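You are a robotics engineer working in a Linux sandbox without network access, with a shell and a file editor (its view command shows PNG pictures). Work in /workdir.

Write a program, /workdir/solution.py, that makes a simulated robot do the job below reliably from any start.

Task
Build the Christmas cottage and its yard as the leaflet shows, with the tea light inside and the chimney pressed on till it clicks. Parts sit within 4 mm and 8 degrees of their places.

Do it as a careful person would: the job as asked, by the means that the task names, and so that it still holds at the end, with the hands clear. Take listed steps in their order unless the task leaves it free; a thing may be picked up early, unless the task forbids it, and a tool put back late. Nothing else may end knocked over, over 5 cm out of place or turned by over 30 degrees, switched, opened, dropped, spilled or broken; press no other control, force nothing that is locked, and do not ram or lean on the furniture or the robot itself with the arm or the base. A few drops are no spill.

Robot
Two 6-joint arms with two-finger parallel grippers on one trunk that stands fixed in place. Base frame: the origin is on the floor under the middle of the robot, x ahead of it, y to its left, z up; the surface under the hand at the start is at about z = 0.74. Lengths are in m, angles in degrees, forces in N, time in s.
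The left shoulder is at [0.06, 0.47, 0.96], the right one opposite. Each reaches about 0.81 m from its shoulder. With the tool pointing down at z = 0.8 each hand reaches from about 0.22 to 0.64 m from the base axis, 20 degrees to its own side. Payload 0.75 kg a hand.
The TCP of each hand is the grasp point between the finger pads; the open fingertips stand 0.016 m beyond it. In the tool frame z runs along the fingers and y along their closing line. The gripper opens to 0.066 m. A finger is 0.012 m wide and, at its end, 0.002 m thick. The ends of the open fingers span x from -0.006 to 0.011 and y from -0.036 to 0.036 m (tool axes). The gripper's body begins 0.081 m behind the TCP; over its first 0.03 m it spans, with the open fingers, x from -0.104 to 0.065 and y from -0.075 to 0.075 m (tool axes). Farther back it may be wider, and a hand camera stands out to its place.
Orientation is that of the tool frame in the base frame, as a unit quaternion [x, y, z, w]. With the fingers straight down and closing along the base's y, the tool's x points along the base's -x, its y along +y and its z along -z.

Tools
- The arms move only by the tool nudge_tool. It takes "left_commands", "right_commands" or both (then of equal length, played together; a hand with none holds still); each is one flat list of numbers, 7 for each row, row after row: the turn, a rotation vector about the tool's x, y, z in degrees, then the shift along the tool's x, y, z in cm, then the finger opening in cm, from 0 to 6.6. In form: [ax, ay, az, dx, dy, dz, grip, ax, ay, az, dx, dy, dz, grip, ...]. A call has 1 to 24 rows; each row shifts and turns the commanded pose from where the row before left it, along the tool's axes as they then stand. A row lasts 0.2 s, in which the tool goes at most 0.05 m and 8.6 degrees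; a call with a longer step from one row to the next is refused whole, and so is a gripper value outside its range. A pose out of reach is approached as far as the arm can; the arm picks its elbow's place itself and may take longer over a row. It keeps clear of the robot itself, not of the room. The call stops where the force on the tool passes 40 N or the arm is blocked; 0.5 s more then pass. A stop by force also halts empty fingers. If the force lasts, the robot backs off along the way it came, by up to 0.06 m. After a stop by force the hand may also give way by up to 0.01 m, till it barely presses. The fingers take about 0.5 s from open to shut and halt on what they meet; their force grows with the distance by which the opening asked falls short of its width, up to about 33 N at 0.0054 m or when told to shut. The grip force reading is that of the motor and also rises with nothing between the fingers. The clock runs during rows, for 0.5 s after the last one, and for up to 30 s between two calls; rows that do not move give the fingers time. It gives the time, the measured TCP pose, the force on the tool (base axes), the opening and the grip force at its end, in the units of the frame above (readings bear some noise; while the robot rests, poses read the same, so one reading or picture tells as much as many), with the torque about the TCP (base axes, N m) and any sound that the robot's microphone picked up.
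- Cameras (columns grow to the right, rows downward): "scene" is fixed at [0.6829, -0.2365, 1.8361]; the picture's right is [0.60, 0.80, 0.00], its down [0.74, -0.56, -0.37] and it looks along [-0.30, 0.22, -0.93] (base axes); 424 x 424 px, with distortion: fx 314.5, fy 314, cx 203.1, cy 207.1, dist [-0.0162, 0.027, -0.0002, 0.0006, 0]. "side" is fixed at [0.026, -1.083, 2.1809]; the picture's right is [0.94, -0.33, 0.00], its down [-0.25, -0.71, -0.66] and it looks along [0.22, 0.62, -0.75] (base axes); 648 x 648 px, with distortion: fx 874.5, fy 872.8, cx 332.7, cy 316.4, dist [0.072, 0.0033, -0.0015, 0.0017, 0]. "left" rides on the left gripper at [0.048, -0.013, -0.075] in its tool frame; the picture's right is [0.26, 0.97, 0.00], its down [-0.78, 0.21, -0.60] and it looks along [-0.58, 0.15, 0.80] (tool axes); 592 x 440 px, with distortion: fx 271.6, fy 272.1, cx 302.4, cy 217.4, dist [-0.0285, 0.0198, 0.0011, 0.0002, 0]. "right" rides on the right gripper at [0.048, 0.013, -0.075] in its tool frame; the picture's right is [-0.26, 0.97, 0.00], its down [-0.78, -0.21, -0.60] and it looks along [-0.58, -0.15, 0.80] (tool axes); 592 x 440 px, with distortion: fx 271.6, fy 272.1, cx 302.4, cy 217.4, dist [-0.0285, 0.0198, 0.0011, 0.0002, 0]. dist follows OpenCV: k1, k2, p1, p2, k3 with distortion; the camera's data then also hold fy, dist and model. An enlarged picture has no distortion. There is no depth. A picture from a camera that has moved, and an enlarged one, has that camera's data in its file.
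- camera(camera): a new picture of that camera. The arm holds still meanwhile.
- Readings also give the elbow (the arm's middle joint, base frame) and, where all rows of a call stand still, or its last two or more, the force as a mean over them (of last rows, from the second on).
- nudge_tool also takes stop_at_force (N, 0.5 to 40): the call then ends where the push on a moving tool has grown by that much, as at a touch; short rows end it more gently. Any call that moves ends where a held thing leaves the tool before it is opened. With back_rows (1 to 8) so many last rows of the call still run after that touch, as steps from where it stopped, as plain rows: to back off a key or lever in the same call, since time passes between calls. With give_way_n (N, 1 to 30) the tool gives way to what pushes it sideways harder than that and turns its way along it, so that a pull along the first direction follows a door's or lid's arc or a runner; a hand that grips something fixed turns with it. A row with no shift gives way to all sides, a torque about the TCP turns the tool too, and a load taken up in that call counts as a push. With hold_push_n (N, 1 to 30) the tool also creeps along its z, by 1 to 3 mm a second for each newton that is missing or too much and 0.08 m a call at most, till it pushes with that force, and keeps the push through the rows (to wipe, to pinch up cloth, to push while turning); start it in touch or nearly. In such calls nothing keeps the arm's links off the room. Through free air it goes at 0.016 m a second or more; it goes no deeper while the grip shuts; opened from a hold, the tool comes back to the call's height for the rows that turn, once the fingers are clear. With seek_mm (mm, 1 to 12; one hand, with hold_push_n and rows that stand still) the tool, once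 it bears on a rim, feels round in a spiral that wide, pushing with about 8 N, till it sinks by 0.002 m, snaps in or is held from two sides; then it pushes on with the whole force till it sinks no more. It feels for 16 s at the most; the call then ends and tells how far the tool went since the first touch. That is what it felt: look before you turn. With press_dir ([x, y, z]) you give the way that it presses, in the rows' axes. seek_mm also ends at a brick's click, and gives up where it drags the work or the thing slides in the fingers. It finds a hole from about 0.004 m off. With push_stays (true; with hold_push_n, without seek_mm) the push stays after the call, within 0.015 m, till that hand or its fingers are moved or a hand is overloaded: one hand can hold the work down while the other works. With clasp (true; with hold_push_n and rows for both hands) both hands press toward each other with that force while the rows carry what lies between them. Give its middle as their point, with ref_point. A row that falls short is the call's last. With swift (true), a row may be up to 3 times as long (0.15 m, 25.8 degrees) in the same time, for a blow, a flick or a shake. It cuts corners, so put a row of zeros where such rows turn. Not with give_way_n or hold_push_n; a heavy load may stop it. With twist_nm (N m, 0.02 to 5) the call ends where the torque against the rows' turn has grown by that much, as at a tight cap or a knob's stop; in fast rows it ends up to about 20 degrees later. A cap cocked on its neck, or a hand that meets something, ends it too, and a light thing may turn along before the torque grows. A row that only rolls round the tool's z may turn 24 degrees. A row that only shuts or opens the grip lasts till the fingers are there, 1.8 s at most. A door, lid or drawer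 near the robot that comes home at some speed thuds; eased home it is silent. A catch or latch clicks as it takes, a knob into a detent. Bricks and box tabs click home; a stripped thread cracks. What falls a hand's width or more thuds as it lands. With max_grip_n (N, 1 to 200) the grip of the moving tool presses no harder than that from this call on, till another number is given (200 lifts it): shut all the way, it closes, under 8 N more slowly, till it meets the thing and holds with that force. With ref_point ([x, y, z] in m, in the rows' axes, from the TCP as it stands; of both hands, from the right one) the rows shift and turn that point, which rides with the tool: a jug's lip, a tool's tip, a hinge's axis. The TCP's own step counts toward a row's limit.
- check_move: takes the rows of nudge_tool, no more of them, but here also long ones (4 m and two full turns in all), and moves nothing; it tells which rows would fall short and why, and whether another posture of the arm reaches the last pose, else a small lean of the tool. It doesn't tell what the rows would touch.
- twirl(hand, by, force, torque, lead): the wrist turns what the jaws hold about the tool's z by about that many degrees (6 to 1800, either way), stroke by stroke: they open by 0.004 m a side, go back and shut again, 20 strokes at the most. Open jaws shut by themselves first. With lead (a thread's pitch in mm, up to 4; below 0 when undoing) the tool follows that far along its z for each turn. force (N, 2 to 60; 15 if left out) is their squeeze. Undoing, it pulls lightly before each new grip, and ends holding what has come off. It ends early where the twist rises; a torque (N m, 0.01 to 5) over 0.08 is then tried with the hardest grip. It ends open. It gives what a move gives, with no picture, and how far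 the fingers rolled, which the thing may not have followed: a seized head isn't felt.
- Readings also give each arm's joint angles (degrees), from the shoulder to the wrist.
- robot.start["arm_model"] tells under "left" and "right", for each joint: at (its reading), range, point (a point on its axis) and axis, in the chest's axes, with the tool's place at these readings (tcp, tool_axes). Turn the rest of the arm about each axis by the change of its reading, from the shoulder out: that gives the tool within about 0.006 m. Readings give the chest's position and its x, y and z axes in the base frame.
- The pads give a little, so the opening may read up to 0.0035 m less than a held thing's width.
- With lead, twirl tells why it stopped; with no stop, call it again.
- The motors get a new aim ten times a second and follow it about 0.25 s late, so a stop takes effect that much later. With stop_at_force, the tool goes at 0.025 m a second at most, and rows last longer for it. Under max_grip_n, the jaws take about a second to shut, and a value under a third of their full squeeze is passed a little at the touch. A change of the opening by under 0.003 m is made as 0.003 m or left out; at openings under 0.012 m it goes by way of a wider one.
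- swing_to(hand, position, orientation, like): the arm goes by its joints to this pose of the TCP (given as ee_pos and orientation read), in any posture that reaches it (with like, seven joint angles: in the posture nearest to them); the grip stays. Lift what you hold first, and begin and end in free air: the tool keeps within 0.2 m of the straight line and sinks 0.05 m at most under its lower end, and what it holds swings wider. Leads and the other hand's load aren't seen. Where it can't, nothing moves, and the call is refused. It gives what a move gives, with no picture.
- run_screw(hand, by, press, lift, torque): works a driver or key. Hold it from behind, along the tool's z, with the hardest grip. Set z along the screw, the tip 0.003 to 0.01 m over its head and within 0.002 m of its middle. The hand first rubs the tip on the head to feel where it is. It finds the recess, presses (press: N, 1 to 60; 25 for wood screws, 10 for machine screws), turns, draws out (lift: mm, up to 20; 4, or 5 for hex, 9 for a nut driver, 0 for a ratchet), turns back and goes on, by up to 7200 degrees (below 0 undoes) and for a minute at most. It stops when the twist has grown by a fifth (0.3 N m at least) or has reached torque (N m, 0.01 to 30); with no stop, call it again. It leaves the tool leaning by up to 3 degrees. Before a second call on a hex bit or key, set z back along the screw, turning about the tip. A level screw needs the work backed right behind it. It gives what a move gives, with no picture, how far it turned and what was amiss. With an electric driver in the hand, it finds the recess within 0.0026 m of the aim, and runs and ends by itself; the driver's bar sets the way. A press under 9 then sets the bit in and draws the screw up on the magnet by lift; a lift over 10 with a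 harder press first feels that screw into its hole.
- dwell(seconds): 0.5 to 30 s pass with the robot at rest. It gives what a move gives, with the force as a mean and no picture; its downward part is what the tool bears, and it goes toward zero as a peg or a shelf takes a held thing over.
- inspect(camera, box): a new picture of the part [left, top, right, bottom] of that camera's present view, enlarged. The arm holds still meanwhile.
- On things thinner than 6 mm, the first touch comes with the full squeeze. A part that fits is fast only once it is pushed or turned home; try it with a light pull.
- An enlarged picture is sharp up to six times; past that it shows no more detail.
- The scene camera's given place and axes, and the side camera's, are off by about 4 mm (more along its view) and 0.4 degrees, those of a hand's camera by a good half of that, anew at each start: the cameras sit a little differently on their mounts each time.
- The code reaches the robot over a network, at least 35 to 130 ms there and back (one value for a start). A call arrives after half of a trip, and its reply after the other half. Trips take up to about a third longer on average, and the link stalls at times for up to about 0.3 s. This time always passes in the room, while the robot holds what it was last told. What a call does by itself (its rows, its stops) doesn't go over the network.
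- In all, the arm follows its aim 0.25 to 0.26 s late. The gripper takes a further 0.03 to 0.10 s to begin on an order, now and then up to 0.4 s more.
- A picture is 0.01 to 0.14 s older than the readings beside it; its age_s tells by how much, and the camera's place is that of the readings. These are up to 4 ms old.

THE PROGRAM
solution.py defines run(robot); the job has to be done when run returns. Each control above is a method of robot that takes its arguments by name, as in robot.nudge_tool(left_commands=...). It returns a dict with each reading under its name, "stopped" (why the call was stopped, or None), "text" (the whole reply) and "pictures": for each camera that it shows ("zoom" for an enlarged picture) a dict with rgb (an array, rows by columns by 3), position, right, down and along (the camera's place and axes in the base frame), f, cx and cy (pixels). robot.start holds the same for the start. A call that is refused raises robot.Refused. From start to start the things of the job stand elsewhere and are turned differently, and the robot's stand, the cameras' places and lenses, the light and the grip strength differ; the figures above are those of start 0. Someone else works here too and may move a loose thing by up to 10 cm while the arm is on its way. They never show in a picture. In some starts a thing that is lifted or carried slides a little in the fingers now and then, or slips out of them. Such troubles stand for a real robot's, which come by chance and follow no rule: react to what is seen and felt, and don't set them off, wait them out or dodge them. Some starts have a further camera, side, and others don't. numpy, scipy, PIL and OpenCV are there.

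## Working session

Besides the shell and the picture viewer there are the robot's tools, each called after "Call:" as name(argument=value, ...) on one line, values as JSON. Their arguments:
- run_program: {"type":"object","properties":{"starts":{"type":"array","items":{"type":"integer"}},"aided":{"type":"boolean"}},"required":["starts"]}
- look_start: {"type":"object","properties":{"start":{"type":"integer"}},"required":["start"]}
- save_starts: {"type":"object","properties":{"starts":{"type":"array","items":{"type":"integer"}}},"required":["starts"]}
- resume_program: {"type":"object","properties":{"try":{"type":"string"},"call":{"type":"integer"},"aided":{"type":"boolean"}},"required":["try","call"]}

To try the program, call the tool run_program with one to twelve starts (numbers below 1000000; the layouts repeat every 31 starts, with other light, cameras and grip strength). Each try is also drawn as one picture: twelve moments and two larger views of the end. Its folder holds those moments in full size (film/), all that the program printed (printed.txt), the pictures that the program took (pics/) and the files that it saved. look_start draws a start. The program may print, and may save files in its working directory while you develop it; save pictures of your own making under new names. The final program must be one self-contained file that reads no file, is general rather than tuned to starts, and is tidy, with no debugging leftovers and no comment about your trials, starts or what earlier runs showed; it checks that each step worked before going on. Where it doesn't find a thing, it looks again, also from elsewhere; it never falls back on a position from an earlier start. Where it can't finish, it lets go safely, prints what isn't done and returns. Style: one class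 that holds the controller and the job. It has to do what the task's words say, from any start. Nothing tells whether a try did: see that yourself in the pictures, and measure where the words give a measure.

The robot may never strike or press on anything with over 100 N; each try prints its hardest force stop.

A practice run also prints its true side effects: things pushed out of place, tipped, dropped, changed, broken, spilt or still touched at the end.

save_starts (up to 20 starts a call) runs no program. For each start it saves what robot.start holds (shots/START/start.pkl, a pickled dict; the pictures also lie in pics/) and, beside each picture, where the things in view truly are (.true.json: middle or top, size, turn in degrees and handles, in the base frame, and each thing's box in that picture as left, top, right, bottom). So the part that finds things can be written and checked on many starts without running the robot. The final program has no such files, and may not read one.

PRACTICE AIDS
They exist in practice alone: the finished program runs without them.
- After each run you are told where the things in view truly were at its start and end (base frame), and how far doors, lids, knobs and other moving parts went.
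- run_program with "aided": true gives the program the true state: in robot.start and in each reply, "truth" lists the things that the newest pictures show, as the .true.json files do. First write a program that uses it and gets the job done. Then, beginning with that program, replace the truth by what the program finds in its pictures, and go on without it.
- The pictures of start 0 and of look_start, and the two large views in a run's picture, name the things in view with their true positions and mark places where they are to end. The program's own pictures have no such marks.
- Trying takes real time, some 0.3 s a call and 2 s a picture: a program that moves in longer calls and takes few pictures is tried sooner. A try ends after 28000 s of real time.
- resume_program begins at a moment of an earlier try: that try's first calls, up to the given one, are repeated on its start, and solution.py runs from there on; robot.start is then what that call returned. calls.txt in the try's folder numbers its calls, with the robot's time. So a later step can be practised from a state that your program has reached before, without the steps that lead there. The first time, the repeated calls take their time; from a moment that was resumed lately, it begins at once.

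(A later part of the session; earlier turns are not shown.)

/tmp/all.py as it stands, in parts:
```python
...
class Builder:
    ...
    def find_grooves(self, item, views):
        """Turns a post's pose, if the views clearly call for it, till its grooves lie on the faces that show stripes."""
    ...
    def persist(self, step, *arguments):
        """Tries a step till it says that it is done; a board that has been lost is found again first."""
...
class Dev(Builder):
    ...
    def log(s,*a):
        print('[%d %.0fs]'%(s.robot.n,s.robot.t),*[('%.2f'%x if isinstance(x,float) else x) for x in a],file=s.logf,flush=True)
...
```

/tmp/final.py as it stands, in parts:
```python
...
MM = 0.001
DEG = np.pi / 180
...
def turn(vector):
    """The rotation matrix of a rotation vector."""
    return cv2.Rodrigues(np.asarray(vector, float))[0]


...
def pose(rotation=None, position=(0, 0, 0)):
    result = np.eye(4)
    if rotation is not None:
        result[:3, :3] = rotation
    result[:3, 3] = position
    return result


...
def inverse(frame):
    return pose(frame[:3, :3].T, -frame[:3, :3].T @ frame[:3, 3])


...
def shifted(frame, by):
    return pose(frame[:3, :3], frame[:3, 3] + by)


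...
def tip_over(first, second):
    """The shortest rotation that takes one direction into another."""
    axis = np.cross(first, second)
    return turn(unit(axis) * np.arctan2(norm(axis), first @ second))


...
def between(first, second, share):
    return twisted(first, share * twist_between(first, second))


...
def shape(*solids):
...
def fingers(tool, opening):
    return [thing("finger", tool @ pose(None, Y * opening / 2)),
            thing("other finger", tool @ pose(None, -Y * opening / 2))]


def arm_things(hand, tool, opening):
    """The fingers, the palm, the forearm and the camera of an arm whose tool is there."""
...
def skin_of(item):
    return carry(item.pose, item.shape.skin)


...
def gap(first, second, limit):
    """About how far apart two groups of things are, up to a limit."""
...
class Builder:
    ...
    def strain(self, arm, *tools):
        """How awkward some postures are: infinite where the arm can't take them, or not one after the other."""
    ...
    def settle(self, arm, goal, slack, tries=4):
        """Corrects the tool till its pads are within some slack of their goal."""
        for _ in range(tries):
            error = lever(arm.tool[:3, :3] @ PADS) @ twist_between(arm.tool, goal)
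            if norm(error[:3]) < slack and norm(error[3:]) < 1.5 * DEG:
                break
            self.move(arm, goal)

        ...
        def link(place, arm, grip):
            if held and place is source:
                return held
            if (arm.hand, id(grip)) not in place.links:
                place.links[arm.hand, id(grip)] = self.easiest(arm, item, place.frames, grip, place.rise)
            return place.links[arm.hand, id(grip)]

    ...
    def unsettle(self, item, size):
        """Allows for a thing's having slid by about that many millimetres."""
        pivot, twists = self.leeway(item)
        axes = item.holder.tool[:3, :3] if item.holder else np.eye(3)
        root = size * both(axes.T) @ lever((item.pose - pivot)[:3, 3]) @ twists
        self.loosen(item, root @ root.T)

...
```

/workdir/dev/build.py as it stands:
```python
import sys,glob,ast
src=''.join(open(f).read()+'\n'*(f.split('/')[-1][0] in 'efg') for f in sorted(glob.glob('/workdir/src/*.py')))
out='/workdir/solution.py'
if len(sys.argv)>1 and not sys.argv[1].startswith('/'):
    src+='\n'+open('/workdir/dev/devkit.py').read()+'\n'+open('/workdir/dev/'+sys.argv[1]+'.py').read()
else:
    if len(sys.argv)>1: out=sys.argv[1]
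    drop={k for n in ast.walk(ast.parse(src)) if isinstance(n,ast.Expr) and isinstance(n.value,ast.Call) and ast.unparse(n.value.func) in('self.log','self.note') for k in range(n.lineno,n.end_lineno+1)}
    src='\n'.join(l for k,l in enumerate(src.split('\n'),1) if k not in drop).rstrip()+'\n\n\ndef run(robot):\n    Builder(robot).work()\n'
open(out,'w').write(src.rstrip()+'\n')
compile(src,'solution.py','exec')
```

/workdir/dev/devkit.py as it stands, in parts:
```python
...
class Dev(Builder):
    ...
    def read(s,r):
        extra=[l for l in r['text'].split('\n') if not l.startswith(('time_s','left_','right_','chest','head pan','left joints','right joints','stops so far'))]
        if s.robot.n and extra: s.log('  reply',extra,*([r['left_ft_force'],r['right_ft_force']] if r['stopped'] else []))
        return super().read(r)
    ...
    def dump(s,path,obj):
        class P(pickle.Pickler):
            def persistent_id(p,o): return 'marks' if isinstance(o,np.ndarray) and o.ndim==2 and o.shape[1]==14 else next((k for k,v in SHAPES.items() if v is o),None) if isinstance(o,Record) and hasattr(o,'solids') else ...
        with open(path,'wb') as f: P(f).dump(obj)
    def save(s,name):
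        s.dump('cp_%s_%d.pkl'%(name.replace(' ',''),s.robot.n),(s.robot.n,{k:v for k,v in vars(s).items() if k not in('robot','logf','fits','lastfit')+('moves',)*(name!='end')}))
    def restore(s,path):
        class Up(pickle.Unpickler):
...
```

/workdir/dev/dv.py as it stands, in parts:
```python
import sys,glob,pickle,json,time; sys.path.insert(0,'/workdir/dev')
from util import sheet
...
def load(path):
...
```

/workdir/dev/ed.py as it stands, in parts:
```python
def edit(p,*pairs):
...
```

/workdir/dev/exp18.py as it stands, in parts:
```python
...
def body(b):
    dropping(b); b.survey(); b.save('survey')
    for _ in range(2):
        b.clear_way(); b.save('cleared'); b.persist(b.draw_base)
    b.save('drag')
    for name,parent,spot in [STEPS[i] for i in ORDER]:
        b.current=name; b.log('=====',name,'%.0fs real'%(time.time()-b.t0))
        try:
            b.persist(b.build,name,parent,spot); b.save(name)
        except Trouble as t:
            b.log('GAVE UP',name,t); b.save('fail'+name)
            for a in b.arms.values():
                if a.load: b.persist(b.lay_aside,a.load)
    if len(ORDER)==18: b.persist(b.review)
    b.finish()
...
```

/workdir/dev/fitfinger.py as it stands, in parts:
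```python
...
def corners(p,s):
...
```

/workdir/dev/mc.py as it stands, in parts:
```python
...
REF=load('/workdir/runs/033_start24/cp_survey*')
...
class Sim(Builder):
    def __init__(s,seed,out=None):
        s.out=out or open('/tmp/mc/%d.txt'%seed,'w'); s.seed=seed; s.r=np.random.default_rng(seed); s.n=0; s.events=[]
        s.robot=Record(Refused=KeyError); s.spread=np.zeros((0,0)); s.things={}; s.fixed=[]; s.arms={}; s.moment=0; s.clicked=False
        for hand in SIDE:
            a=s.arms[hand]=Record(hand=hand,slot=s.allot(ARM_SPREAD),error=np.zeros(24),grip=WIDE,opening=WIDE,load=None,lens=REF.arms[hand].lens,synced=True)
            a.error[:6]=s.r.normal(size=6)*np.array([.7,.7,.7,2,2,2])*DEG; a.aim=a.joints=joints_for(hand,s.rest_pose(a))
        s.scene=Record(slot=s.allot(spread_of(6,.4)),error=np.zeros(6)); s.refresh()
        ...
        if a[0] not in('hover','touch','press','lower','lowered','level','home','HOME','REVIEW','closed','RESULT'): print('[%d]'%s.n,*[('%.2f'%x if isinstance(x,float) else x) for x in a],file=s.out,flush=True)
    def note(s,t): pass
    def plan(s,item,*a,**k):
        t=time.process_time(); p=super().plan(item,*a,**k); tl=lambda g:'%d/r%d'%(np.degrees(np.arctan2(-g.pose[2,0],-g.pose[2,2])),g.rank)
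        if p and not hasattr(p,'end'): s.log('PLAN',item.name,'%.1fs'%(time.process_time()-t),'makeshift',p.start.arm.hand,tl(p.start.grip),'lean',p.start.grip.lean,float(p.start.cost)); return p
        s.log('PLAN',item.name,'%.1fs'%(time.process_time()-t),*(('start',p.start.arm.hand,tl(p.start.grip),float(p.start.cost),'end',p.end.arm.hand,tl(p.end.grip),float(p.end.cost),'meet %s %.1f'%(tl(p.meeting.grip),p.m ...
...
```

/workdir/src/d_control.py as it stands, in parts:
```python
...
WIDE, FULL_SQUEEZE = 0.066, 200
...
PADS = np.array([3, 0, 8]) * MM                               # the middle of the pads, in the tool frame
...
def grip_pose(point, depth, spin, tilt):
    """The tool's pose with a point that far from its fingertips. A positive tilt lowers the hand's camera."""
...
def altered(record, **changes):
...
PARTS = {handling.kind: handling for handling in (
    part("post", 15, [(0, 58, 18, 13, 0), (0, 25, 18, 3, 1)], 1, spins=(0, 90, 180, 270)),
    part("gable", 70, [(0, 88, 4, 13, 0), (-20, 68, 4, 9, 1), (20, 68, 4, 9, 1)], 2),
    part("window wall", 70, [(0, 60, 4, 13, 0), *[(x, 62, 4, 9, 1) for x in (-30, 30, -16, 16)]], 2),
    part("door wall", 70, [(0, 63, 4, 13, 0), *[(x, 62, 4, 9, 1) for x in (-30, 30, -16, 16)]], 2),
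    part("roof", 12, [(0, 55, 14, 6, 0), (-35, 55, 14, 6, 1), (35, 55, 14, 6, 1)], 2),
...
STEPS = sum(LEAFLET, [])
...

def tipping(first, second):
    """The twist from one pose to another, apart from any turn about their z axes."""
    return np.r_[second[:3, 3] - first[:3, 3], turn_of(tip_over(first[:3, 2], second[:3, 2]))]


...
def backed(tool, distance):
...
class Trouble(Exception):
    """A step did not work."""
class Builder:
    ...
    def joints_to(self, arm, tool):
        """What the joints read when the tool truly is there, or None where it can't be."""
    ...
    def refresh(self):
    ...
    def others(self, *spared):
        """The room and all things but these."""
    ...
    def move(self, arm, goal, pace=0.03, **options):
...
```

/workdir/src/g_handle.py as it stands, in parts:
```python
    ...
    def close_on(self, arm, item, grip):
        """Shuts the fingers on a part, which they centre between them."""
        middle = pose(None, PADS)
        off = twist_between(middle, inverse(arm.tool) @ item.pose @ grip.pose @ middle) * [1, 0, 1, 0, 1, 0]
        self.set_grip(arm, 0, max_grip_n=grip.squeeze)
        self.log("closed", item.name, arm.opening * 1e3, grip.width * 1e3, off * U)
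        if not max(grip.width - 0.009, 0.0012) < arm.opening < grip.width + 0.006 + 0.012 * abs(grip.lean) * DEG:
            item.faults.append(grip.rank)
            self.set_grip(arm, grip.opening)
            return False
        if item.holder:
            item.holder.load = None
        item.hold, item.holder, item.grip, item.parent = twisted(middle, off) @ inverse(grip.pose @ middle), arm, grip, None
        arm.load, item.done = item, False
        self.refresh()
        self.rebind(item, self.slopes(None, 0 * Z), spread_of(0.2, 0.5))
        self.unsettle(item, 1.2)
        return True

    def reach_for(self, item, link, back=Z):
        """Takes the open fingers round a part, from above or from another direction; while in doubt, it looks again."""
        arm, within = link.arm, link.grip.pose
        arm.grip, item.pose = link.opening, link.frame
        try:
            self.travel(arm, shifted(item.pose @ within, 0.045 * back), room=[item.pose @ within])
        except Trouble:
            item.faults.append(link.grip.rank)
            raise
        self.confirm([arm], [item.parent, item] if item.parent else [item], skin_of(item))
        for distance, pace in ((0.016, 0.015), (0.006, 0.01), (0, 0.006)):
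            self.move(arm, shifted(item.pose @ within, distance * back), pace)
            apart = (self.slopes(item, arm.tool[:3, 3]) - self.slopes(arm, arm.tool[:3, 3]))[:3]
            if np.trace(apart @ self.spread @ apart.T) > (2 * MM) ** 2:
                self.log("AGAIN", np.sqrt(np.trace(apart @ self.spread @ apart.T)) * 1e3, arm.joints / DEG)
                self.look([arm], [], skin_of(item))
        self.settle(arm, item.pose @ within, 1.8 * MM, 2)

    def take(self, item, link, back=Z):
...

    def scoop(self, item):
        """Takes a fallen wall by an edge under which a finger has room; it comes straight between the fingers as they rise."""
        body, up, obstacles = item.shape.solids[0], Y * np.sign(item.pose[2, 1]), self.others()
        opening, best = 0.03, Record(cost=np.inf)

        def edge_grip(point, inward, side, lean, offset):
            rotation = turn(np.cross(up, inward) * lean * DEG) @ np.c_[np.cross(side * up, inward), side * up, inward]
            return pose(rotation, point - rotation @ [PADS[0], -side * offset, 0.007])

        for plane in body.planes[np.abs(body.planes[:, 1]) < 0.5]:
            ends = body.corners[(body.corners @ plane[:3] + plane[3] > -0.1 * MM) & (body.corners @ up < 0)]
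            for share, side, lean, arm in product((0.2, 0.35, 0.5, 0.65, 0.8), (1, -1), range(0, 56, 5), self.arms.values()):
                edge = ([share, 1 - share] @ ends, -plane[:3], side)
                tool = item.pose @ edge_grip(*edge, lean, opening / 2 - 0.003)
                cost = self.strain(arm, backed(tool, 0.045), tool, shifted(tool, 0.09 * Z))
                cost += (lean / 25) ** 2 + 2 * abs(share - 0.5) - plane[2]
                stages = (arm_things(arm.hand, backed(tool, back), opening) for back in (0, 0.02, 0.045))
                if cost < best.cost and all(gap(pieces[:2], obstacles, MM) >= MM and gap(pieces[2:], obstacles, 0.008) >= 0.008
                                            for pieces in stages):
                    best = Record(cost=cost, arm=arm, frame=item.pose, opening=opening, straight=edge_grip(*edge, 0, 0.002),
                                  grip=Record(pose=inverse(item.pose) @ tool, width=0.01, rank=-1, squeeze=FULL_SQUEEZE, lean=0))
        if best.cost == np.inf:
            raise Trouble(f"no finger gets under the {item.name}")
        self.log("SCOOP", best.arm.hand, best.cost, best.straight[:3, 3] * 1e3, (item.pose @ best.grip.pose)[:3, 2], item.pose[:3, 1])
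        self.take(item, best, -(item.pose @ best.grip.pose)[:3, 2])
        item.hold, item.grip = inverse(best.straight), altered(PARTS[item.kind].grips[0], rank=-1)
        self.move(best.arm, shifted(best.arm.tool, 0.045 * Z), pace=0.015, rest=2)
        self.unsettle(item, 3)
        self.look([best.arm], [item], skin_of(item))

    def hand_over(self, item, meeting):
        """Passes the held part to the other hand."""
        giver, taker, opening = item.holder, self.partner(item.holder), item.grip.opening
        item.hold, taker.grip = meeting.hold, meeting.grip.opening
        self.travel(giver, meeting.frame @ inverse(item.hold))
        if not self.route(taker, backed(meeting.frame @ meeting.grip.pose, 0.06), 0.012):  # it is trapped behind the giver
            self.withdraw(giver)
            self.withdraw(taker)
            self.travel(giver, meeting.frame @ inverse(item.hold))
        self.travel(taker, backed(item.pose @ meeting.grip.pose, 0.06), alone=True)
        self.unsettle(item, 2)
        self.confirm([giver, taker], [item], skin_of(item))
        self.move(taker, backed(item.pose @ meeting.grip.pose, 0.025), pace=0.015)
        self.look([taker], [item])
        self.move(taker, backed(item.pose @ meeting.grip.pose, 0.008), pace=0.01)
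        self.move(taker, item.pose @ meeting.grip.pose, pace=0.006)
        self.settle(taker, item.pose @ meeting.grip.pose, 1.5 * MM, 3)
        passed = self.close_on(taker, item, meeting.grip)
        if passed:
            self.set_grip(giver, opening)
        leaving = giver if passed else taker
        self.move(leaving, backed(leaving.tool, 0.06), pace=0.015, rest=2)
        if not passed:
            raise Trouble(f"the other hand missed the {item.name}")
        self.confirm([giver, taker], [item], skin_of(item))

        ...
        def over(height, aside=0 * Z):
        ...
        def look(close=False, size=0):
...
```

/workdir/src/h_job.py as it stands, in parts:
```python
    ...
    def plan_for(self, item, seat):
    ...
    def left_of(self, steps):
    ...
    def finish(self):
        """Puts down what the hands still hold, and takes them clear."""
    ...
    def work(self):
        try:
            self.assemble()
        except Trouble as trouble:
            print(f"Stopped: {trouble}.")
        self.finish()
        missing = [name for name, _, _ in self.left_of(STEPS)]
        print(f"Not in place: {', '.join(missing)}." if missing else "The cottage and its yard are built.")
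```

```bash
cd /workdir; cat > /tmp/e3.py <<'E'
import sys; sys.path.insert(0,'/workdir/dev')
from ed import *
between('src/g_handle.py','    def scoop','    def hand_over','''    def scoop(self, item):
        """Takes a wall that has fallen over."""
        best, obstacles = Record(cost=np.inf), self.others()
        for grip, arm in product(fallen_grips(item), self.arms.values()):
            tool = item.pose @ grip.pose
            cost = grip.cost + self.strain(arm, backed(tool, 0.045), tool, shifted(tool, 0.09 * Z))
            stages = (arm_things(arm.hand, backed(tool, back), grip.opening) for back in (0.002, 0.02, 0.045))
            if cost < best.cost and all(gap(pieces[:2], obstacles, MM) >= grip.room
                                        and gap(pieces[2:], obstacles, 0.008) >= 0.008 for pieces in stages):
                best = Record(cost=cost, arm=arm, frame=item.pose, opening=grip.opening, grip=grip)
        if best.cost == np.inf:
            raise Trouble(f"no finger gets under the {item.name}")
        self.log("SCOOP", best.arm.hand, best.cost, best.opening, best.grip.straight[:3, 3] * 1e3, (item.pose @ best.grip.pose)[:3, 2], item.pose[:3, 1])
        self.take(item, best, -(item.pose @ best.grip.pose)[:3, 2])
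        item.hold = inverse(best.grip.straight)
        self.move(best.arm, shifted(best.arm.tool, 0.045 * Z), pace=0.015, rest=2)
        self.unsettle(item, 3)
        self.look([best.arm], [item], skin_of(item))

''')
edit('src/d_control.py',('''def tipping(first, second):''','''def fallen_grips(item):
    """Grips for a wall that has fallen over, each with its pose once the wall has come straight between the fingers.

    One finger goes under an edge; or, where the jaws just span the wall, they take it from edge to edge.
    """
    def by_edge(point, inward, side, lean, offset):
        rotation = turn(np.cross(up, inward) * lean * DEG) @ np.c_[np.cross(side * up, inward), side * up, inward]
        return pose(rotation, point - rotation @ [PADS[0], -side * offset, 0.007])

    body, up, usual = item.shape.solids[0], Y * np.sign(item.pose[2, 1]), PARTS[item.kind].grips[0]
    for plane in body.planes[np.abs(body.planes[:, 1]) < 0.5]:
        ends = body.corners[(body.corners @ plane[:3] + plane[3] > -0.1 * MM) & (body.corners @ up < 0)]
        for share, side, lean in product((0.2, 0.35, 0.5, 0.65, 0.8), (1, -1), range(0, 56, 5)):
            edge = ([share, 1 - share] @ ends, -plane[:3], side)
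            yield altered(usual, pose=by_edge(*edge, lean, 0.012), straight=by_edge(*edge, 0, 0.002), opening=0.03, room=MM,
                          rank=-1, cost=(lean / 25) ** 2 + 2 * abs(share - 0.5) - plane[2] + 3 * item.faults.count(-1))
    for z, spin, tilt in product((48, 35, 60), (90, 270), (0, 15, -15)) if np.ptp(body.corners[:, 0]) < WIDE else ():
        tool = pose(tip_over(Z, up), Z * z * MM) @ grip_pose(Z * abs(tilt) / 14 * MM, 1.7 * MM, spin, tilt)
        yield altered(usual, pose=tool, straight=tool, width=np.ptp(body.corners[:, 0]), opening=WIDE, room=0,
                      rank=-2, cost=5 + abs(z - 48) / 12 + abs(tilt) / 5 + item.faults.count(-2))


def tipping(first, second):'''))
edit('src/g_handle.py',('''        if not max(grip.width - 0.009, 0.0012) < arm.opening < grip.width + 0.006 + 0.012 * abs(grip.lean) * DEG:
''','''        askew = 0.014 if grip.rank < 0 else 0.012 * abs(grip.lean) * DEG
        if not max(grip.width - 0.009, 0.0012) < arm.opening < grip.width + 0.006 + askew:
'''),('''        self.settle(arm, item.pose @ within, 1.8 * MM, 2)
''','''            if distance < 0.01 and link.opening - link.grip.width < 4 * MM:
                self.settle(arm, shifted(item.pose @ within, distance * back), 0.7 * MM)
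        self.settle(arm, item.pose @ within, 1.8 * MM, 2)
'''))
edit('src/h_job.py',('''            print(f"Stopped: {trouble}.")
        self.finish()
        missing = [name for name, _, _ in self.left_of(STEPS)]
        print(''','''            print(f"Stopped: {trouble}.")
        finally:
            self.finish()
            missing = [name for name, _, _ in self.left_of(STEPS)]
            print('''))
E
python /tmp/e3.py; python dev/build.py /tmp/final.py; sed -n '/^def gap/,$p' src/b_shapes.py; cat > dev/t105.py <<'E'
from dv import *
class Stop(Exception): pass
for pat,name in (('042_start0/cp_failgable2*','gable 2'),('042_start6/cp_failgable2*','gable 2'),('042_start13/cp_failgable1*','gable 1'),('042_start2/cp_trouble_540*','gable 2'),('042_start22/cp_end*','gable 1'),('042_start9/cp_faildoor*','door wall'),('042_start0/cp_failwindow*','window wall')):
    b=load('/workdir/runs/'+pat); it=b.things[name]; b.notes=[]; it.faults=[]; t=time.time()
    def take(item,link,back):
        a=link.arm; a.joints=b.joints_to(a,shifted(item.pose@link.grip.pose,.09*Z)); item.hold=inverse(link.grip.straight); item.holder=a; a.load=item; item.grip=link.grip; a.opening=link.grip.width; a.grip=0; b.refresh(); raise Stop
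    b.take=take
    try: b.scoop(it)
    except Stop:
        spot=next(s for n,_,s in STEPS if n==name); b.plan_for(it,b.things['base'].pose@spot)
    except Trouble as e: print(pat,e)
    print('  %.1fs'%(time.time()-t))
E
cd dev; export OMP_NUM_THREADS=1; python t105.py
```

```text
def gap(first, second, limit):
    """About how far apart two groups of things are, up to a limit."""
    middles, radii = np.reshape([middle_of(other) for other in second], (-1, 3)), [other.shape.radius for other in second]
    for one in first:
        for other, distance in zip(second, norm(middles - middle_of(one)) - radii - one.shape.radius):
            for hull, probe in ((one, other), (other, one)) if distance < limit else ():
                points = carry(inverse(hull.pose) @ probe.pose, probe.shape.skin).T.copy()
                boxes = np.all((points.min(1) < hull.shape.highs + limit) & (points.max(1) > hull.shape.lows - limit), 1)
                for body in compress(hull.shape.solids, boxes):
                    near = np.all((points < body.high[:, None] + limit) & (points > body.low[:, None] - limit), 0)
                    limit = outside(body, points.T[near]).min(initial=limit)
                    if limit <= 0:
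                        return limit
    return limit


042_start0/cp_failgable2* no finger gets under the gable 2
  0.3s
[871 0s] SCOOP left 5.00 0.07 [ 0.  15.3 45. ] [-0.02  0.   -1.  ] [ 0.02 -0.    1.  ]
[871 0s] PLAN gable 2 1.0s start left -89/r-2 0.00 end right 10/r0 0.05 meet 10/r0 0.1 = 5.1
  1.3s
[393 0s] SCOOP left 5.00 0.07 [ 0.  15.3 45. ] [ 0.01  0.19 -0.98] [-0.01 -0.19  0.98]
[393 0s] PLAN gable 1 1.0s start left -89/r-2 0.00 end right 20/r0 0.08 meet 20/r0 0.0 = 5.1
  1.3s
[540 0s] SCOOP left 5.23 0.03 [39.2  0.  38.5] [ 0.42 -0.18 -0.89] [0.16 0.33 0.93]
[540 0s] PLAN gable 2 0.7s start left -90/r-1 0.00 end left 10/r0 0.02 meet 90/r1 0.0 = 11.9
  1.0s
042_start22/cp_end* no finger gets under the gable 1
  0.3s
042_start9/cp_faildoor* no finger gets under the door wall
  0.4s
042_start0/cp_failwindow* no finger gets under the window wall
  0.4s
```

```bash
cd /workdir; sed -e 's/^    todo=.*/    todo=set(rnd.sample(names[:4],2)+names[5:7])/' -e 's/^ORDER=.*/ORDER=[0,1,2,3,5,6]/' -e 's/^CAP=.*/CAP=1100/' dev/exp18.py > dev/exp23.py; python - <<'E'
import re
p='/workdir/dev/exp23.py'; s=open(p).read()
s=s.replace("""            b.persist(b.build,name,parent,spot); b.save(name)
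""","""            with suppress(Trouble): b.persist(b.build,name,parent,spot)
            if not b.things[name].done: b.persist(b.build,name,parent,spot)
""")
open(p,'w').write(s)
p='/workdir/dev/devkit.py'; s=open(p).read()
s=s.replace("""    def save(s,name):
        s.dump(""","""    def save(s,name):
        for a in s.arms.values(): a.view=None
        s.dump(""")
open(p,'w').write(s)
E
python dev/build.py exp23; cd dev; export OMP_NUM_THREADS=1; timeout 500 python mc.py "[29,191]" | tail -5; grep -n "TOW\|drag" /tmp/mc/29.txt | head
```

```text
29 FAIL post 1 4s n=63 T:left; EXC
191 FAIL post 1 4s n=64 EXC
3:[12] drag base [592.34  17.4  760.09] [-131.15   22.6     0.  ]
4:[18] TOW left 5.03 [ 0.61 -0.08 -0.79] [-89.1   18.88   0.04] [ 0.  0. -1.  0. -0.  0.]
6:[23] drag base [530.96  29.22 760.09] [-68.77  10.78   0.  ]
```

```bash
cd /workdir; tail -4 /tmp/mc/29.txt; python - <<'E'
p='/workdir/dev/mc.py'; s=open(p).read()
s=s.replace("    def note(s,t): pass\n","    def note(s,t): pass\n    notes=[]\n    def find_grooves(s,*a): pass\n").replace("lens=REF.arms[hand].lens,synced=True","lens=REF.arms[hand].lens,synced=True,view=None")
open(p,'w').write(s)
E
cd dev; export OMP_NUM_THREADS=1; timeout 570 python mc.py "[29,191]" | tail -5; grep -n "TOW\|drag\|gable" /tmp/mc/29.txt | head -20
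```

```text
  File "/tmp/all.py", line 2055, in fit_in
    self.find_grooves(item, [watcher.view for watcher in watchers])
                             ^^^^^^^^^^^^
AttributeError: 'types.SimpleNamespace' object has no attribute 'view'
29 ok 87s n=618 T:left*2; F:gable 2; h:chim; h:gree; h:pink; h:red *2
191 ok 88s n=634 F:gable 2; h:gabl*2; h:wind*3; h:pink; h:red ; h:lamp; h:fenc
3:[12] drag base [592.34  17.4  760.09] [-131.15   22.6     0.  ]
4:[18] TOW left 5.03 [ 0.61 -0.08 -0.79] [-89.1   18.88   0.04] [ 0.  0. -1.  0. -0.  0.]
6:[23] drag base [530.96  29.22 760.09] [-68.77  10.78   0.  ]
43:[181] ===== gable 1
44:[181] PLAN gable 1 0.4s start left 45/r0 1.77 end left 45/r0 2.48  = 5.0
48:[193] PLAN gable 1 0.0s start left 45/r0 0.00 end left 45/r0 2.48  = 3.2
49:[213] ===== gable 2
50:[213] PLAN gable 2 0.7s none
51:[213] PLAN gable 2 0.2s start left 20/r0 2.27 end left 20/r0 0.06  = 2.4
52:[213] drag rack [611.77 360.73 758.04] [-39.1   11.67   0.  ]
53:[219] TOW left 8.13 [ 0.54 -0.3  -0.79] [-110.84   99.07    0.05] [ 0. -0. -1. -0. -0. -0.]
55:[224] PLAN gable 2 0.7s makeshift left 25/r0 lean -5 6.93
59:[236] FETCH gable 2 -5 [-0.    0.35  0.01  2.5   0.    0.  ] 4.00
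60:[236] PLAN gable 2 0.0s start left 25/r0 0.00 end left 25/r0 0.10  = 5.3
```

Call:
run_program(starts=[0,6,13,2,4,9,22,1], aided=true)

```text
start 0: the program ran to its end; ended at 1529 s after 938 calls; force stops 0; side effects: none; picture: runs/043_start0/film.png
truly, at the start (base frame, m): snowy yard base middle [0.517, 0.042, 0.752], turned 83.0 degrees; grooved corner post middle [0.345, 0.439, 0.785], turned -78.0 degrees; grooved corner post middle [0.359, 0.375, 0.785], turned -78.0 degrees; grooved corner post middle [0.372, 0.31, 0.785], turned -78.0 degrees; grooved corner post middle [0.386, 0.246, 0.785], turned -78.0 degrees; door wall middle [0.411, 0.417, 0.793], turned -78.0 degrees; window wall middle [0.438, 0.29, 0.793], turned -78.0 degrees; gable wall middle [0.466, 0.449, 0.812], turned -78.0 degrees; gable wall middle [0.539, 0.465, 0.812], turned -78.0 degrees; battery tea light middle [0.337, -0.191, 0.776], turned 23.0 degrees; cottage roof middle [0.572, 0.305, 0.794], turned 96.0 degrees; picket fence middle [0.353, -0.359, 0.77], turned -94.0 degrees; picket fence middle [0.408, -0.362, 0.77], turned -94.0 degrees; green brush tree middle [0.564, -0.208, 0.804], turned -94.0 degrees; pink brush tree middle [0.621, -0.221, 0.78], turned 84.0 degrees; red brush tree middle [0.328, -0.433, 0.788], turned 95.0 degrees
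truly, at the end (base frame, m): snowy yard base middle [0.372, 0.045, 0.752], turned 80.0 degrees; grooved corner post middle [0.292, 0.005, 0.787], turned -9.0 degrees; grooved corner post middle [0.31, 0.109, 0.787], turned -100.0 degrees; grooved corner post middle [0.383, 0.097, 0.787], turned 171.0 degrees; grooved corner post middle [0.365, -0.008, 0.787], turned 80.0 degrees; door wall middle [0.409, 0.419, 0.793], turned -79.0 degrees; window wall middle [0.436, 0.291, 0.793], turned -78.0 degrees; gable wall middle [0.346, 0.102, 0.814], turned 170.0 degrees; gable wall middle [0.328, -0.001, 0.814], turned -10.0 degrees; battery tea light middle [0.337, -0.191, 0.776], turned 23.0 degrees; cottage roof middle [0.571, 0.307, 0.794], turned 95.0 degrees; picket fence middle [0.353, -0.359, 0.77], turned -94.0 degrees; picket fence middle [0.408, -0.362, 0.77], turned -94.0 degrees; green brush tree middle [0.564, -0.208, 0.804], turned -94.0 degrees; pink brush tree middle [0.621, -0.221, 0.78], turned 84.0 degrees; red brush tree middle [0.328, -0.433, 0.788], turned 95.0 degrees

start 6: the program ran to its end; ended at 931 s after 542 calls; force stops 0; side effects: none; picture: runs/043_start6/film.png
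truly, at the start (base frame, m): snowy yard base middle [0.508, -0.007, 0.752], turned 13.0 degrees; grooved corner post middle [0.395, 0.451, 0.785], turned -108.0 degrees; grooved corner post middle [0.374, 0.388, 0.785], turned -108.0 degrees; grooved corner post middle [0.354, 0.325, 0.785], turned -108.0 degrees; grooved corner post middle [0.333, 0.263, 0.785], turned -108.0 degrees; door wall middle [0.441, 0.399, 0.793], turned -108.0 degrees; window wall middle [0.4, 0.275, 0.793], turned -108.0 degrees; gable wall middle [0.504, 0.399, 0.812], turned -108.0 degrees; gable wall middle [0.575, 0.376, 0.812], turned -108.0 degrees; battery tea light middle [0.508, -0.377, 0.776], turned -93.0 degrees; cottage roof middle [0.5, 0.217, 0.794], turned -4.0 degrees; picket fence middle [0.401, -0.386, 0.77], turned -84.0 degrees; picket fence middle [0.456, -0.38, 0.77], turned -84.0 degrees; green brush tree middle [0.584, -0.201, 0.804], turned -84.0 degrees; pink brush tree middle [0.592, -0.286, 0.786], turned -84.0 degrees; red brush tree middle [0.608, -0.439, 0.788], turned 41.0 degrees
truly, at the end (base frame, m): snowy yard base middle [0.379, 0.011, 0.752], turned 17.0 degrees; grooved corner post middle [0.307, 0.064, 0.787], turned -72.0 degrees; grooved corner post middle [0.408, 0.096, 0.787], turned -162.0 degrees; grooved corner post middle [0.431, 0.027, 0.803], turned -162.0 degrees; grooved corner post middle [0.329, -0.007, 0.787], turned 18.0 degrees; door wall middle [0.437, 0.402, 0.793], turned -107.0 degrees; window wall middle [0.398, 0.278, 0.793], turned -107.0 degrees; gable wall middle [0.47, 0.325, 0.762], turned 165.0 degrees; gable wall middle [0.319, 0.028, 0.814], turned 108.0 degrees; battery tea light middle [0.585, -0.337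, 0.776], turned -80.0 degrees; cottage roof middle [0.486, 0.201, 0.785], turned -11.0 degrees; picket fence middle [0.401, -0.386, 0.77], turned -84.0 degrees; picket fence middle [0.456, -0.38, 0.77], turned -84.0 degrees; green brush tree middle [0.584, -0.201, 0.804], turned -84.0 degrees; pink brush tree middle [0.592, -0.286, 0.786], turned -84.0 degrees; red brush tree middle [0.608, -0.439, 0.788], turned 41.0 degrees

start 13: the program ran to its end; ended at 1928 s after 1100 calls; force stops 0; side effects: cottage post1 on the floor; picture: runs/043_start13/film.png
truly, at the start (base frame, m): snowy yard base middle [0.468, 0.043, 0.752], turned -79.0 degrees; grooved corner post middle [0.37, 0.456, 0.785], turned -91.0 degrees; grooved corner post middle [0.368, 0.39, 0.785], turned -91.0 degrees; grooved corner post middle [0.367, 0.324, 0.785], turned -91.0 degrees; grooved corner post middle [0.365, 0.258, 0.785], turned -91.0 degrees; door wall middle [0.429, 0.42, 0.793], turned -91.0 degrees; window wall middle [0.426, 0.29, 0.793], turned -91.0 degrees; gable wall middle [0.489, 0.438, 0.812], turned -91.0 degrees; gable wall middle [0.564, 0.436, 0.812], turned -91.0 degrees; battery tea light middle [0.543, -0.254, 0.776], turned -171.0 degrees; cottage roof middle [0.557, 0.296, 0.794], turned 2.0 degrees; picket fence middle [0.359, -0.354, 0.77], turned -91.0 degrees; picket fence middle [0.414, -0.355, 0.77], turned -91.0 degrees; green brush tree middle [0.562, -0.194, 0.804], turned -91.0 degrees; pink brush tree middle [0.621, -0.263, 0.78], turned -171.0 degrees; red brush tree middle [0.459, -0.429, 0.788], turned -14.0 degrees
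truly, at the end (base frame, m): snowy yard base middle [0.373, 0.045, 0.752], turned -79.0 degrees; grooved corner post middle [0.37, 0.456, 0.785], turned -91.0 degrees; grooved corner post middle [0.135, 0.369, 0.009], turned 81.0 degrees; grooved corner post middle [0.381, -0.008, 0.788], turned 11.0 degrees; grooved corner post middle [0.36, 0.096, 0.787], turned -78.0 degrees; door wall middle [0.429, 0.42, 0.793], turned -91.0 degrees; window wall middle [0.426, 0.29, 0.793], turned -91.0 degrees; gable wall middle [0.489, 0.438, 0.812], turned -91.0 degrees; gable wall middle [0.564, 0.436, 0.812], turned -91.0 degrees; battery tea light middle [0.543, -0.254, 0.776], turned -171.0 degrees; cottage roof middle [0.557, 0.296, 0.794], turned 2.0 degrees; picket fence middle [0.359, -0.354, 0.77], turned -91.0 degrees; picket fence middle [0.414, -0.355, 0.77], turned -91.0 degrees; green brush tree middle [0.562, -0.194, 0.804], turned -91.0 degrees; pink brush tree middle [0.621, -0.263, 0.78], turned -171.0 degrees; red brush tree middle [0.459, -0.429, 0.788], turned -14.0 degrees
EXC

start 2: the program ran to its end; ended at 1315 s after 716 calls; force stops 0; side effects: none; picture: runs/043_start2/film.png
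truly, at the start (base frame, m): snowy yard base middle [0.502, 0.036, 0.752], turned -98.0 degrees; grooved corner post middle [0.371, 0.456, 0.785], turned -92.0 degrees; grooved corner post middle [0.369, 0.39, 0.785], turned -92.0 degrees; grooved corner post middle [0.366, 0.324, 0.785], turned -92.0 degrees; grooved corner post middle [0.363, 0.258, 0.785], turned -92.0 degrees; door wall middle [0.43, 0.419, 0.793], turned -92.0 degrees; window wall middle [0.424, 0.289, 0.793], turned -92.0 degrees; gable wall middle [0.491, 0.436, 0.812], turned -92.0 degrees; gable wall middle [0.566, 0.433, 0.812], turned -92.0 degrees; battery tea light middle [0.387, -0.227, 0.776], turned -94.0 degrees; cottage roof middle [0.572, 0.292, 0.794], turned -13.0 degrees; picket fence middle [0.332, -0.347, 0.77], turned -93.0 degrees; picket fence middle [0.387, -0.351, 0.77], turned -93.0 degrees; green brush tree middle [0.541, -0.194, 0.804], turned -93.0 degrees; pink brush tree middle [0.383, -0.439, 0.78], turned -83.0 degrees; red brush tree middle [0.593, -0.293, 0.788], turned 102.0 degrees
truly, at the end (base frame, m): snowy yard base middle [0.368, 0.037, 0.752], turned -99.0 degrees; grooved corner post middle [0.447, 0.079, 0.787], turned 172.0 degrees; grooved corner post middle [0.431, -0.026, 0.787], turned 81.0 degrees; grooved corner post middle [0.289, 0.285, 0.749], turned -147.0 degrees; grooved corner post middle [0.374, 0.09, 0.787], turned -99.0 degrees; door wall middle [0.43, 0.419, 0.793], turned -92.0 degrees; window wall middle [0.425, 0.289, 0.793], turned -92.0 degrees; gable wall middle [0.396, 0.037, 0.767], turned -5.0 degrees; gable wall middle [0.623, 0.496, 0.755], turned 53.0 degrees; battery tea light middle [0.387, -0.227, 0.776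], turned -94.0 degrees; cottage roof middle [0.572, 0.292, 0.794], turned -13.0 degrees; picket fence middle [0.332, -0.347, 0.77], turned -93.0 degrees; picket fence middle [0.387, -0.351, 0.77], turned -93.0 degrees; green brush tree middle [0.541, -0.194, 0.804], turned -93.0 degrees; pink brush tree middle [0.383, -0.439, 0.78], turned -83.0 degrees; red brush tree middle [0.593, -0.293, 0.788], turned 102.0 degrees

start 4: the program ran to its end; ended at 2104 s after 1100 calls; force stops 0; side effects: cottage post0 on the floor; picture: runs/043_start4/film.png
truly, at the start (base frame, m): snowy yard base middle [0.48, 0.028, 0.752], turned -11.0 degrees; grooved corner post middle [0.354, 0.412, 0.785], turned -85.0 degrees; grooved corner post middle [0.359, 0.346, 0.785], turned -85.0 degrees; grooved corner post middle [0.365, 0.281, 0.785], turned -85.0 degrees; grooved corner post middle [0.37, 0.215, 0.785], turned -85.0 degrees; door wall middle [0.416, 0.382, 0.793], turned -85.0 degrees; window wall middle [0.427, 0.253, 0.793], turned -85.0 degrees; gable wall middle [0.474, 0.407, 0.812], turned -85.0 degrees; gable wall middle [0.549, 0.413, 0.812], turned -85.0 degrees; battery tea light middle [0.303, -0.303, 0.765], turned -4.0 degrees; cottage roof middle [0.559, 0.276, 0.794], turned -15.0 degrees; picket fence middle [0.36, -0.38, 0.77], turned -89.0 degrees; picket fence middle [0.415, -0.379, 0.77], turned -89.0 degrees; green brush tree middle [0.614, -0.267, 0.798], turned 10.0 degrees; pink brush tree middle [0.558, -0.296, 0.786], turned -89.0 degrees; red brush tree middle [0.584, -0.552, 0.754], turned -55.0 degrees
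truly, at the end (base frame, m): snowy yard base middle [0.372, 0.039, 0.752], turned -7.0 degrees; grooved corner post middle [-0.045, 0.267, 0.009], turned -46.0 degrees; grooved corner post middle [0.434, 0.104, 0.787], turned 173.0 degrees; grooved corner post middle [0.425, 0.031, 0.788], turned 83.0 degrees; grooved corner post middle [0.32, 0.044, 0.787], turned -7.0 degrees; door wall middle [0.416, 0.382, 0.793], turned -85.0 degrees; window wall middle [0.427, 0.253, 0.793], turned -85.0 degrees; gable wall middle [0.474, 0.407, 0.812], turned -85.0 degrees; gable wall middle [0.549, 0.414, 0.812], turned -85.0 degrees; battery tea light middle [0.303, -0.303, 0.765], turned -4.0 degrees; cottage roof middle [0.559, 0.276, 0.794], turned -15.0 degrees; picket fence middle [0.36, -0.38, 0.77], turned -89.0 degrees; picket fence middle [0.415, -0.379, 0.77], turned -89.0 degrees; green brush tree middle [0.441, -0.499, 0.754], turned 6.0 degrees; pink brush tree middle [0.558, -0.296, 0.786], turned -89.0 degrees; red brush tree middle [0.584, -0.552, 0.754], turned -55.0 degrees
EXC

start 9: the program ran to its end; ended at 1210 s after 684 calls; force stops 0; side effects: none; picture: runs/043_start9/film.png
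truly, at the start (base frame, m): snowy yard base middle [0.455, 0.028, 0.752], turned -171.0 degrees; grooved corner post middle [0.349, 0.465, 0.785], turned -94.0 degrees; grooved corner post middle [0.344, 0.399, 0.785], turned -94.0 degrees; grooved corner post middle [0.339, 0.333, 0.785], turned -94.0 degrees; grooved corner post middle [0.334, 0.267, 0.785], turned -94.0 degrees; door wall middle [0.406, 0.425, 0.793], turned -94.0 degrees; window wall middle [0.396, 0.296, 0.793], turned -94.0 degrees; gable wall middle [0.467, 0.441, 0.812], turned -94.0 degrees; gable wall middle [0.542, 0.435, 0.812], turned -94.0 degrees; battery tea light middle [0.518, -0.131, 0.765], turned 6.0 degrees; cottage roof middle [0.535, 0.291, 0.794], turned 33.0 degrees; picket fence middle [0.369, -0.359, 0.77], turned -90.0 degrees; picket fence middle [0.424, -0.359, 0.77], turned -90.0 degrees; green brush tree middle [0.604, -0.514, 0.754], turned -177.0 degrees; pink brush tree middle [0.57, -0.281, 0.786], turned -90.0 degrees; red brush tree middle [0.569, -0.366, 0.794], turned -90.0 degrees
truly, at the end (base frame, m): snowy yard base middle [0.369, 0.041, 0.752], turned -173.0 degrees; grooved corner post middle [0.43, -0.024, 0.787], turned 96.0 degrees; grooved corner post middle [0.325, -0.037, 0.787], turned 7.0 degrees; grooved corner post middle [0.317, 0.037, 0.787], turned -83.0 degrees; grooved corner post middle [0.422, 0.049, 0.787], turned -173.0 degrees; door wall middle [0.407, 0.425, 0.793], turned -94.0 degrees; window wall middle [0.398, 0.296, 0.793], turned -94.0 degrees; gable wall middle [0.321, 0.0, 0.814], turned -83.0 degrees; gable wall middle [0.426, 0.013, 0.814], turned 97.0 degrees; battery tea light middle [0.518, -0.131, 0.765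], turned 6.0 degrees; cottage roof middle [0.536, 0.292, 0.794], turned 33.0 degrees; picket fence middle [0.369, -0.359, 0.77], turned -90.0 degrees; picket fence middle [0.424, -0.359, 0.77], turned -90.0 degrees; green brush tree middle [0.604, -0.514, 0.754], turned -177.0 degrees; pink brush tree middle [0.57, -0.281, 0.786], turned -90.0 degrees; red brush tree middle [0.569, -0.366, 0.794], turned -90.0 degrees

start 22: the program ran to its end; ended at 1992 s after 1100 calls; force stops 0; side effects: cottage post0 on the floor; picture: runs/043_start22/film.png
truly, at the start (base frame, m): snowy yard base middle [0.5, 0.016, 0.752], turned -89.0 degrees; grooved corner post middle [0.386, 0.451, 0.785], turned -90.0 degrees; grooved corner post middle [0.386, 0.385, 0.785], turned -90.0 degrees; grooved corner post middle [0.387, 0.319, 0.785], turned -90.0 degrees; grooved corner post middle [0.387, 0.253, 0.785], turned -90.0 degrees; door wall middle [0.446, 0.416, 0.793], turned -90.0 degrees; window wall middle [0.447, 0.286, 0.793], turned -90.0 degrees; gable wall middle [0.506, 0.437, 0.812], turned -90.0 degrees; gable wall middle [0.581, 0.437, 0.812], turned -90.0 degrees; battery tea light middle [0.589, -0.327, 0.776], turned 3.0 degrees; cottage roof middle [0.592, 0.275, 0.794], turned -162.0 degrees; picket fence middle [0.445, -0.362, 0.77], turned -92.0 degrees; picket fence middle [0.5, -0.364, 0.77], turned -92.0 degrees; green brush tree middle [0.65, -0.203, 0.804], turned -92.0 degrees; pink brush tree middle [0.331, -0.318, 0.753], turned -90.0 degrees; red brush tree middle [0.643, -0.522, 0.754], turned -135.0 degrees
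truly, at the end (base frame, m): snowy yard base middle [0.404, 0.039, 0.752], turned -88.0 degrees; grooved corner post middle [0.087, 0.255, 0.009], turned 79.0 degrees; grooved corner post middle [0.478, -0.012, 0.787], turned 91.0 degrees; grooved corner post middle [0.404, -0.014, 0.788], turned 2.0 degrees; grooved corner post middle [0.401, 0.092, 0.787], turned -88.0 degrees; door wall middle [0.446, 0.417, 0.793], turned -90.0 degrees; window wall middle [0.447, 0.287, 0.793], turned -90.0 degrees; gable wall middle [0.506, 0.437, 0.812], turned -90.0 degrees; gable wall middle [0.581, 0.437, 0.812], turned -90.0 degrees; battery tea light middle [0.64, -0.388, 0.776], turned 7.0 degrees; cottage roof middle [0.592, 0.275, 0.794], turned -162.0 degrees; picket fence middle [0.445, -0.362, 0.77], turned -92.0 degrees; picket fence middle [0.5, -0.364, 0.77], turned -92.0 degrees; green brush tree middle [0.65, -0.203, 0.804], turned -92.0 degrees; pink brush tree middle [0.331, -0.318, 0.753], turned -90.0 degrees; red brush tree middle [0.643, -0.522, 0.754], turned -135.0 degrees
EXC

start 1: the program ran to its end; ended at 1031 s after 586 calls; force stops 0; side effects: none; picture: runs/043_start1/film.png
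truly, at the start (base frame, m): snowy yard base middle [0.471, 0.074, 0.752], turned -87.0 degrees; grooved corner post middle [0.297, 0.483, 0.785], turned -83.0 degrees; grooved corner post middle [0.306, 0.417, 0.785], turned -83.0 degrees; grooved corner post middle [0.314, 0.352, 0.785], turned -83.0 degrees; grooved corner post middle [0.322, 0.286, 0.785], turned -83.0 degrees; door wall middle [0.361, 0.456, 0.793], turned -83.0 degrees; window wall middle [0.378, 0.327, 0.793], turned -83.0 degrees; gable wall middle [0.418, 0.483, 0.812], turned -83.0 degrees; gable wall middle [0.492, 0.493, 0.812], turned -83.0 degrees; battery tea light middle [0.362, -0.214, 0.776], turned 61.0 degrees; cottage roof middle [0.491, 0.316, 0.794], turned -83.0 degrees; picket fence middle [0.315, -0.315, 0.77], turned -90.0 degrees; picket fence middle [0.37, -0.315, 0.77], turned -90.0 degrees; green brush tree middle [0.676, -0.337, 0.754], turned -133.0 degrees; pink brush tree middle [0.644, -0.255, 0.753], turned -33.0 degrees; red brush tree middle [0.496, -0.387, 0.788], turned -89.0 degrees
truly, at the end (base frame, m): snowy yard base middle [0.372, 0.04, 0.752], turned -88.0 degrees; grooved corner post middle [0.442, 0.095, 0.787], turned -178.0 degrees; grooved corner post middle [0.446, -0.01, 0.787], turned 92.0 degrees; grooved corner post middle [0.372, -0.013, 0.787], turned 2.0 degrees; grooved corner post middle [0.368, 0.093, 0.787], turned -88.0 degrees; door wall middle [0.36, 0.456, 0.793], turned -83.0 degrees; window wall middle [0.377, 0.327, 0.793], turned -83.0 degrees; gable wall middle [0.409, -0.012, 0.814], turned -177.0 degrees; gable wall middle [0.406, 0.094, 0.814], turned 2.0 degrees; battery tea light middle [0.362, -0.214, 0.776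], turned 61.0 degrees; cottage roof middle [0.505, 0.308, 0.794], turned -87.0 degrees; picket fence middle [0.315, -0.315, 0.77], turned -90.0 degrees; picket fence middle [0.37, -0.315, 0.77], turned -90.0 degrees; green brush tree middle [0.676, -0.337, 0.754], turned -133.0 degrees; pink brush tree middle [0.644, -0.255, 0.753], turned -33.0 degrees; red brush tree middle [0.496, -0.387, 0.788], turned -89.0 degrees
```

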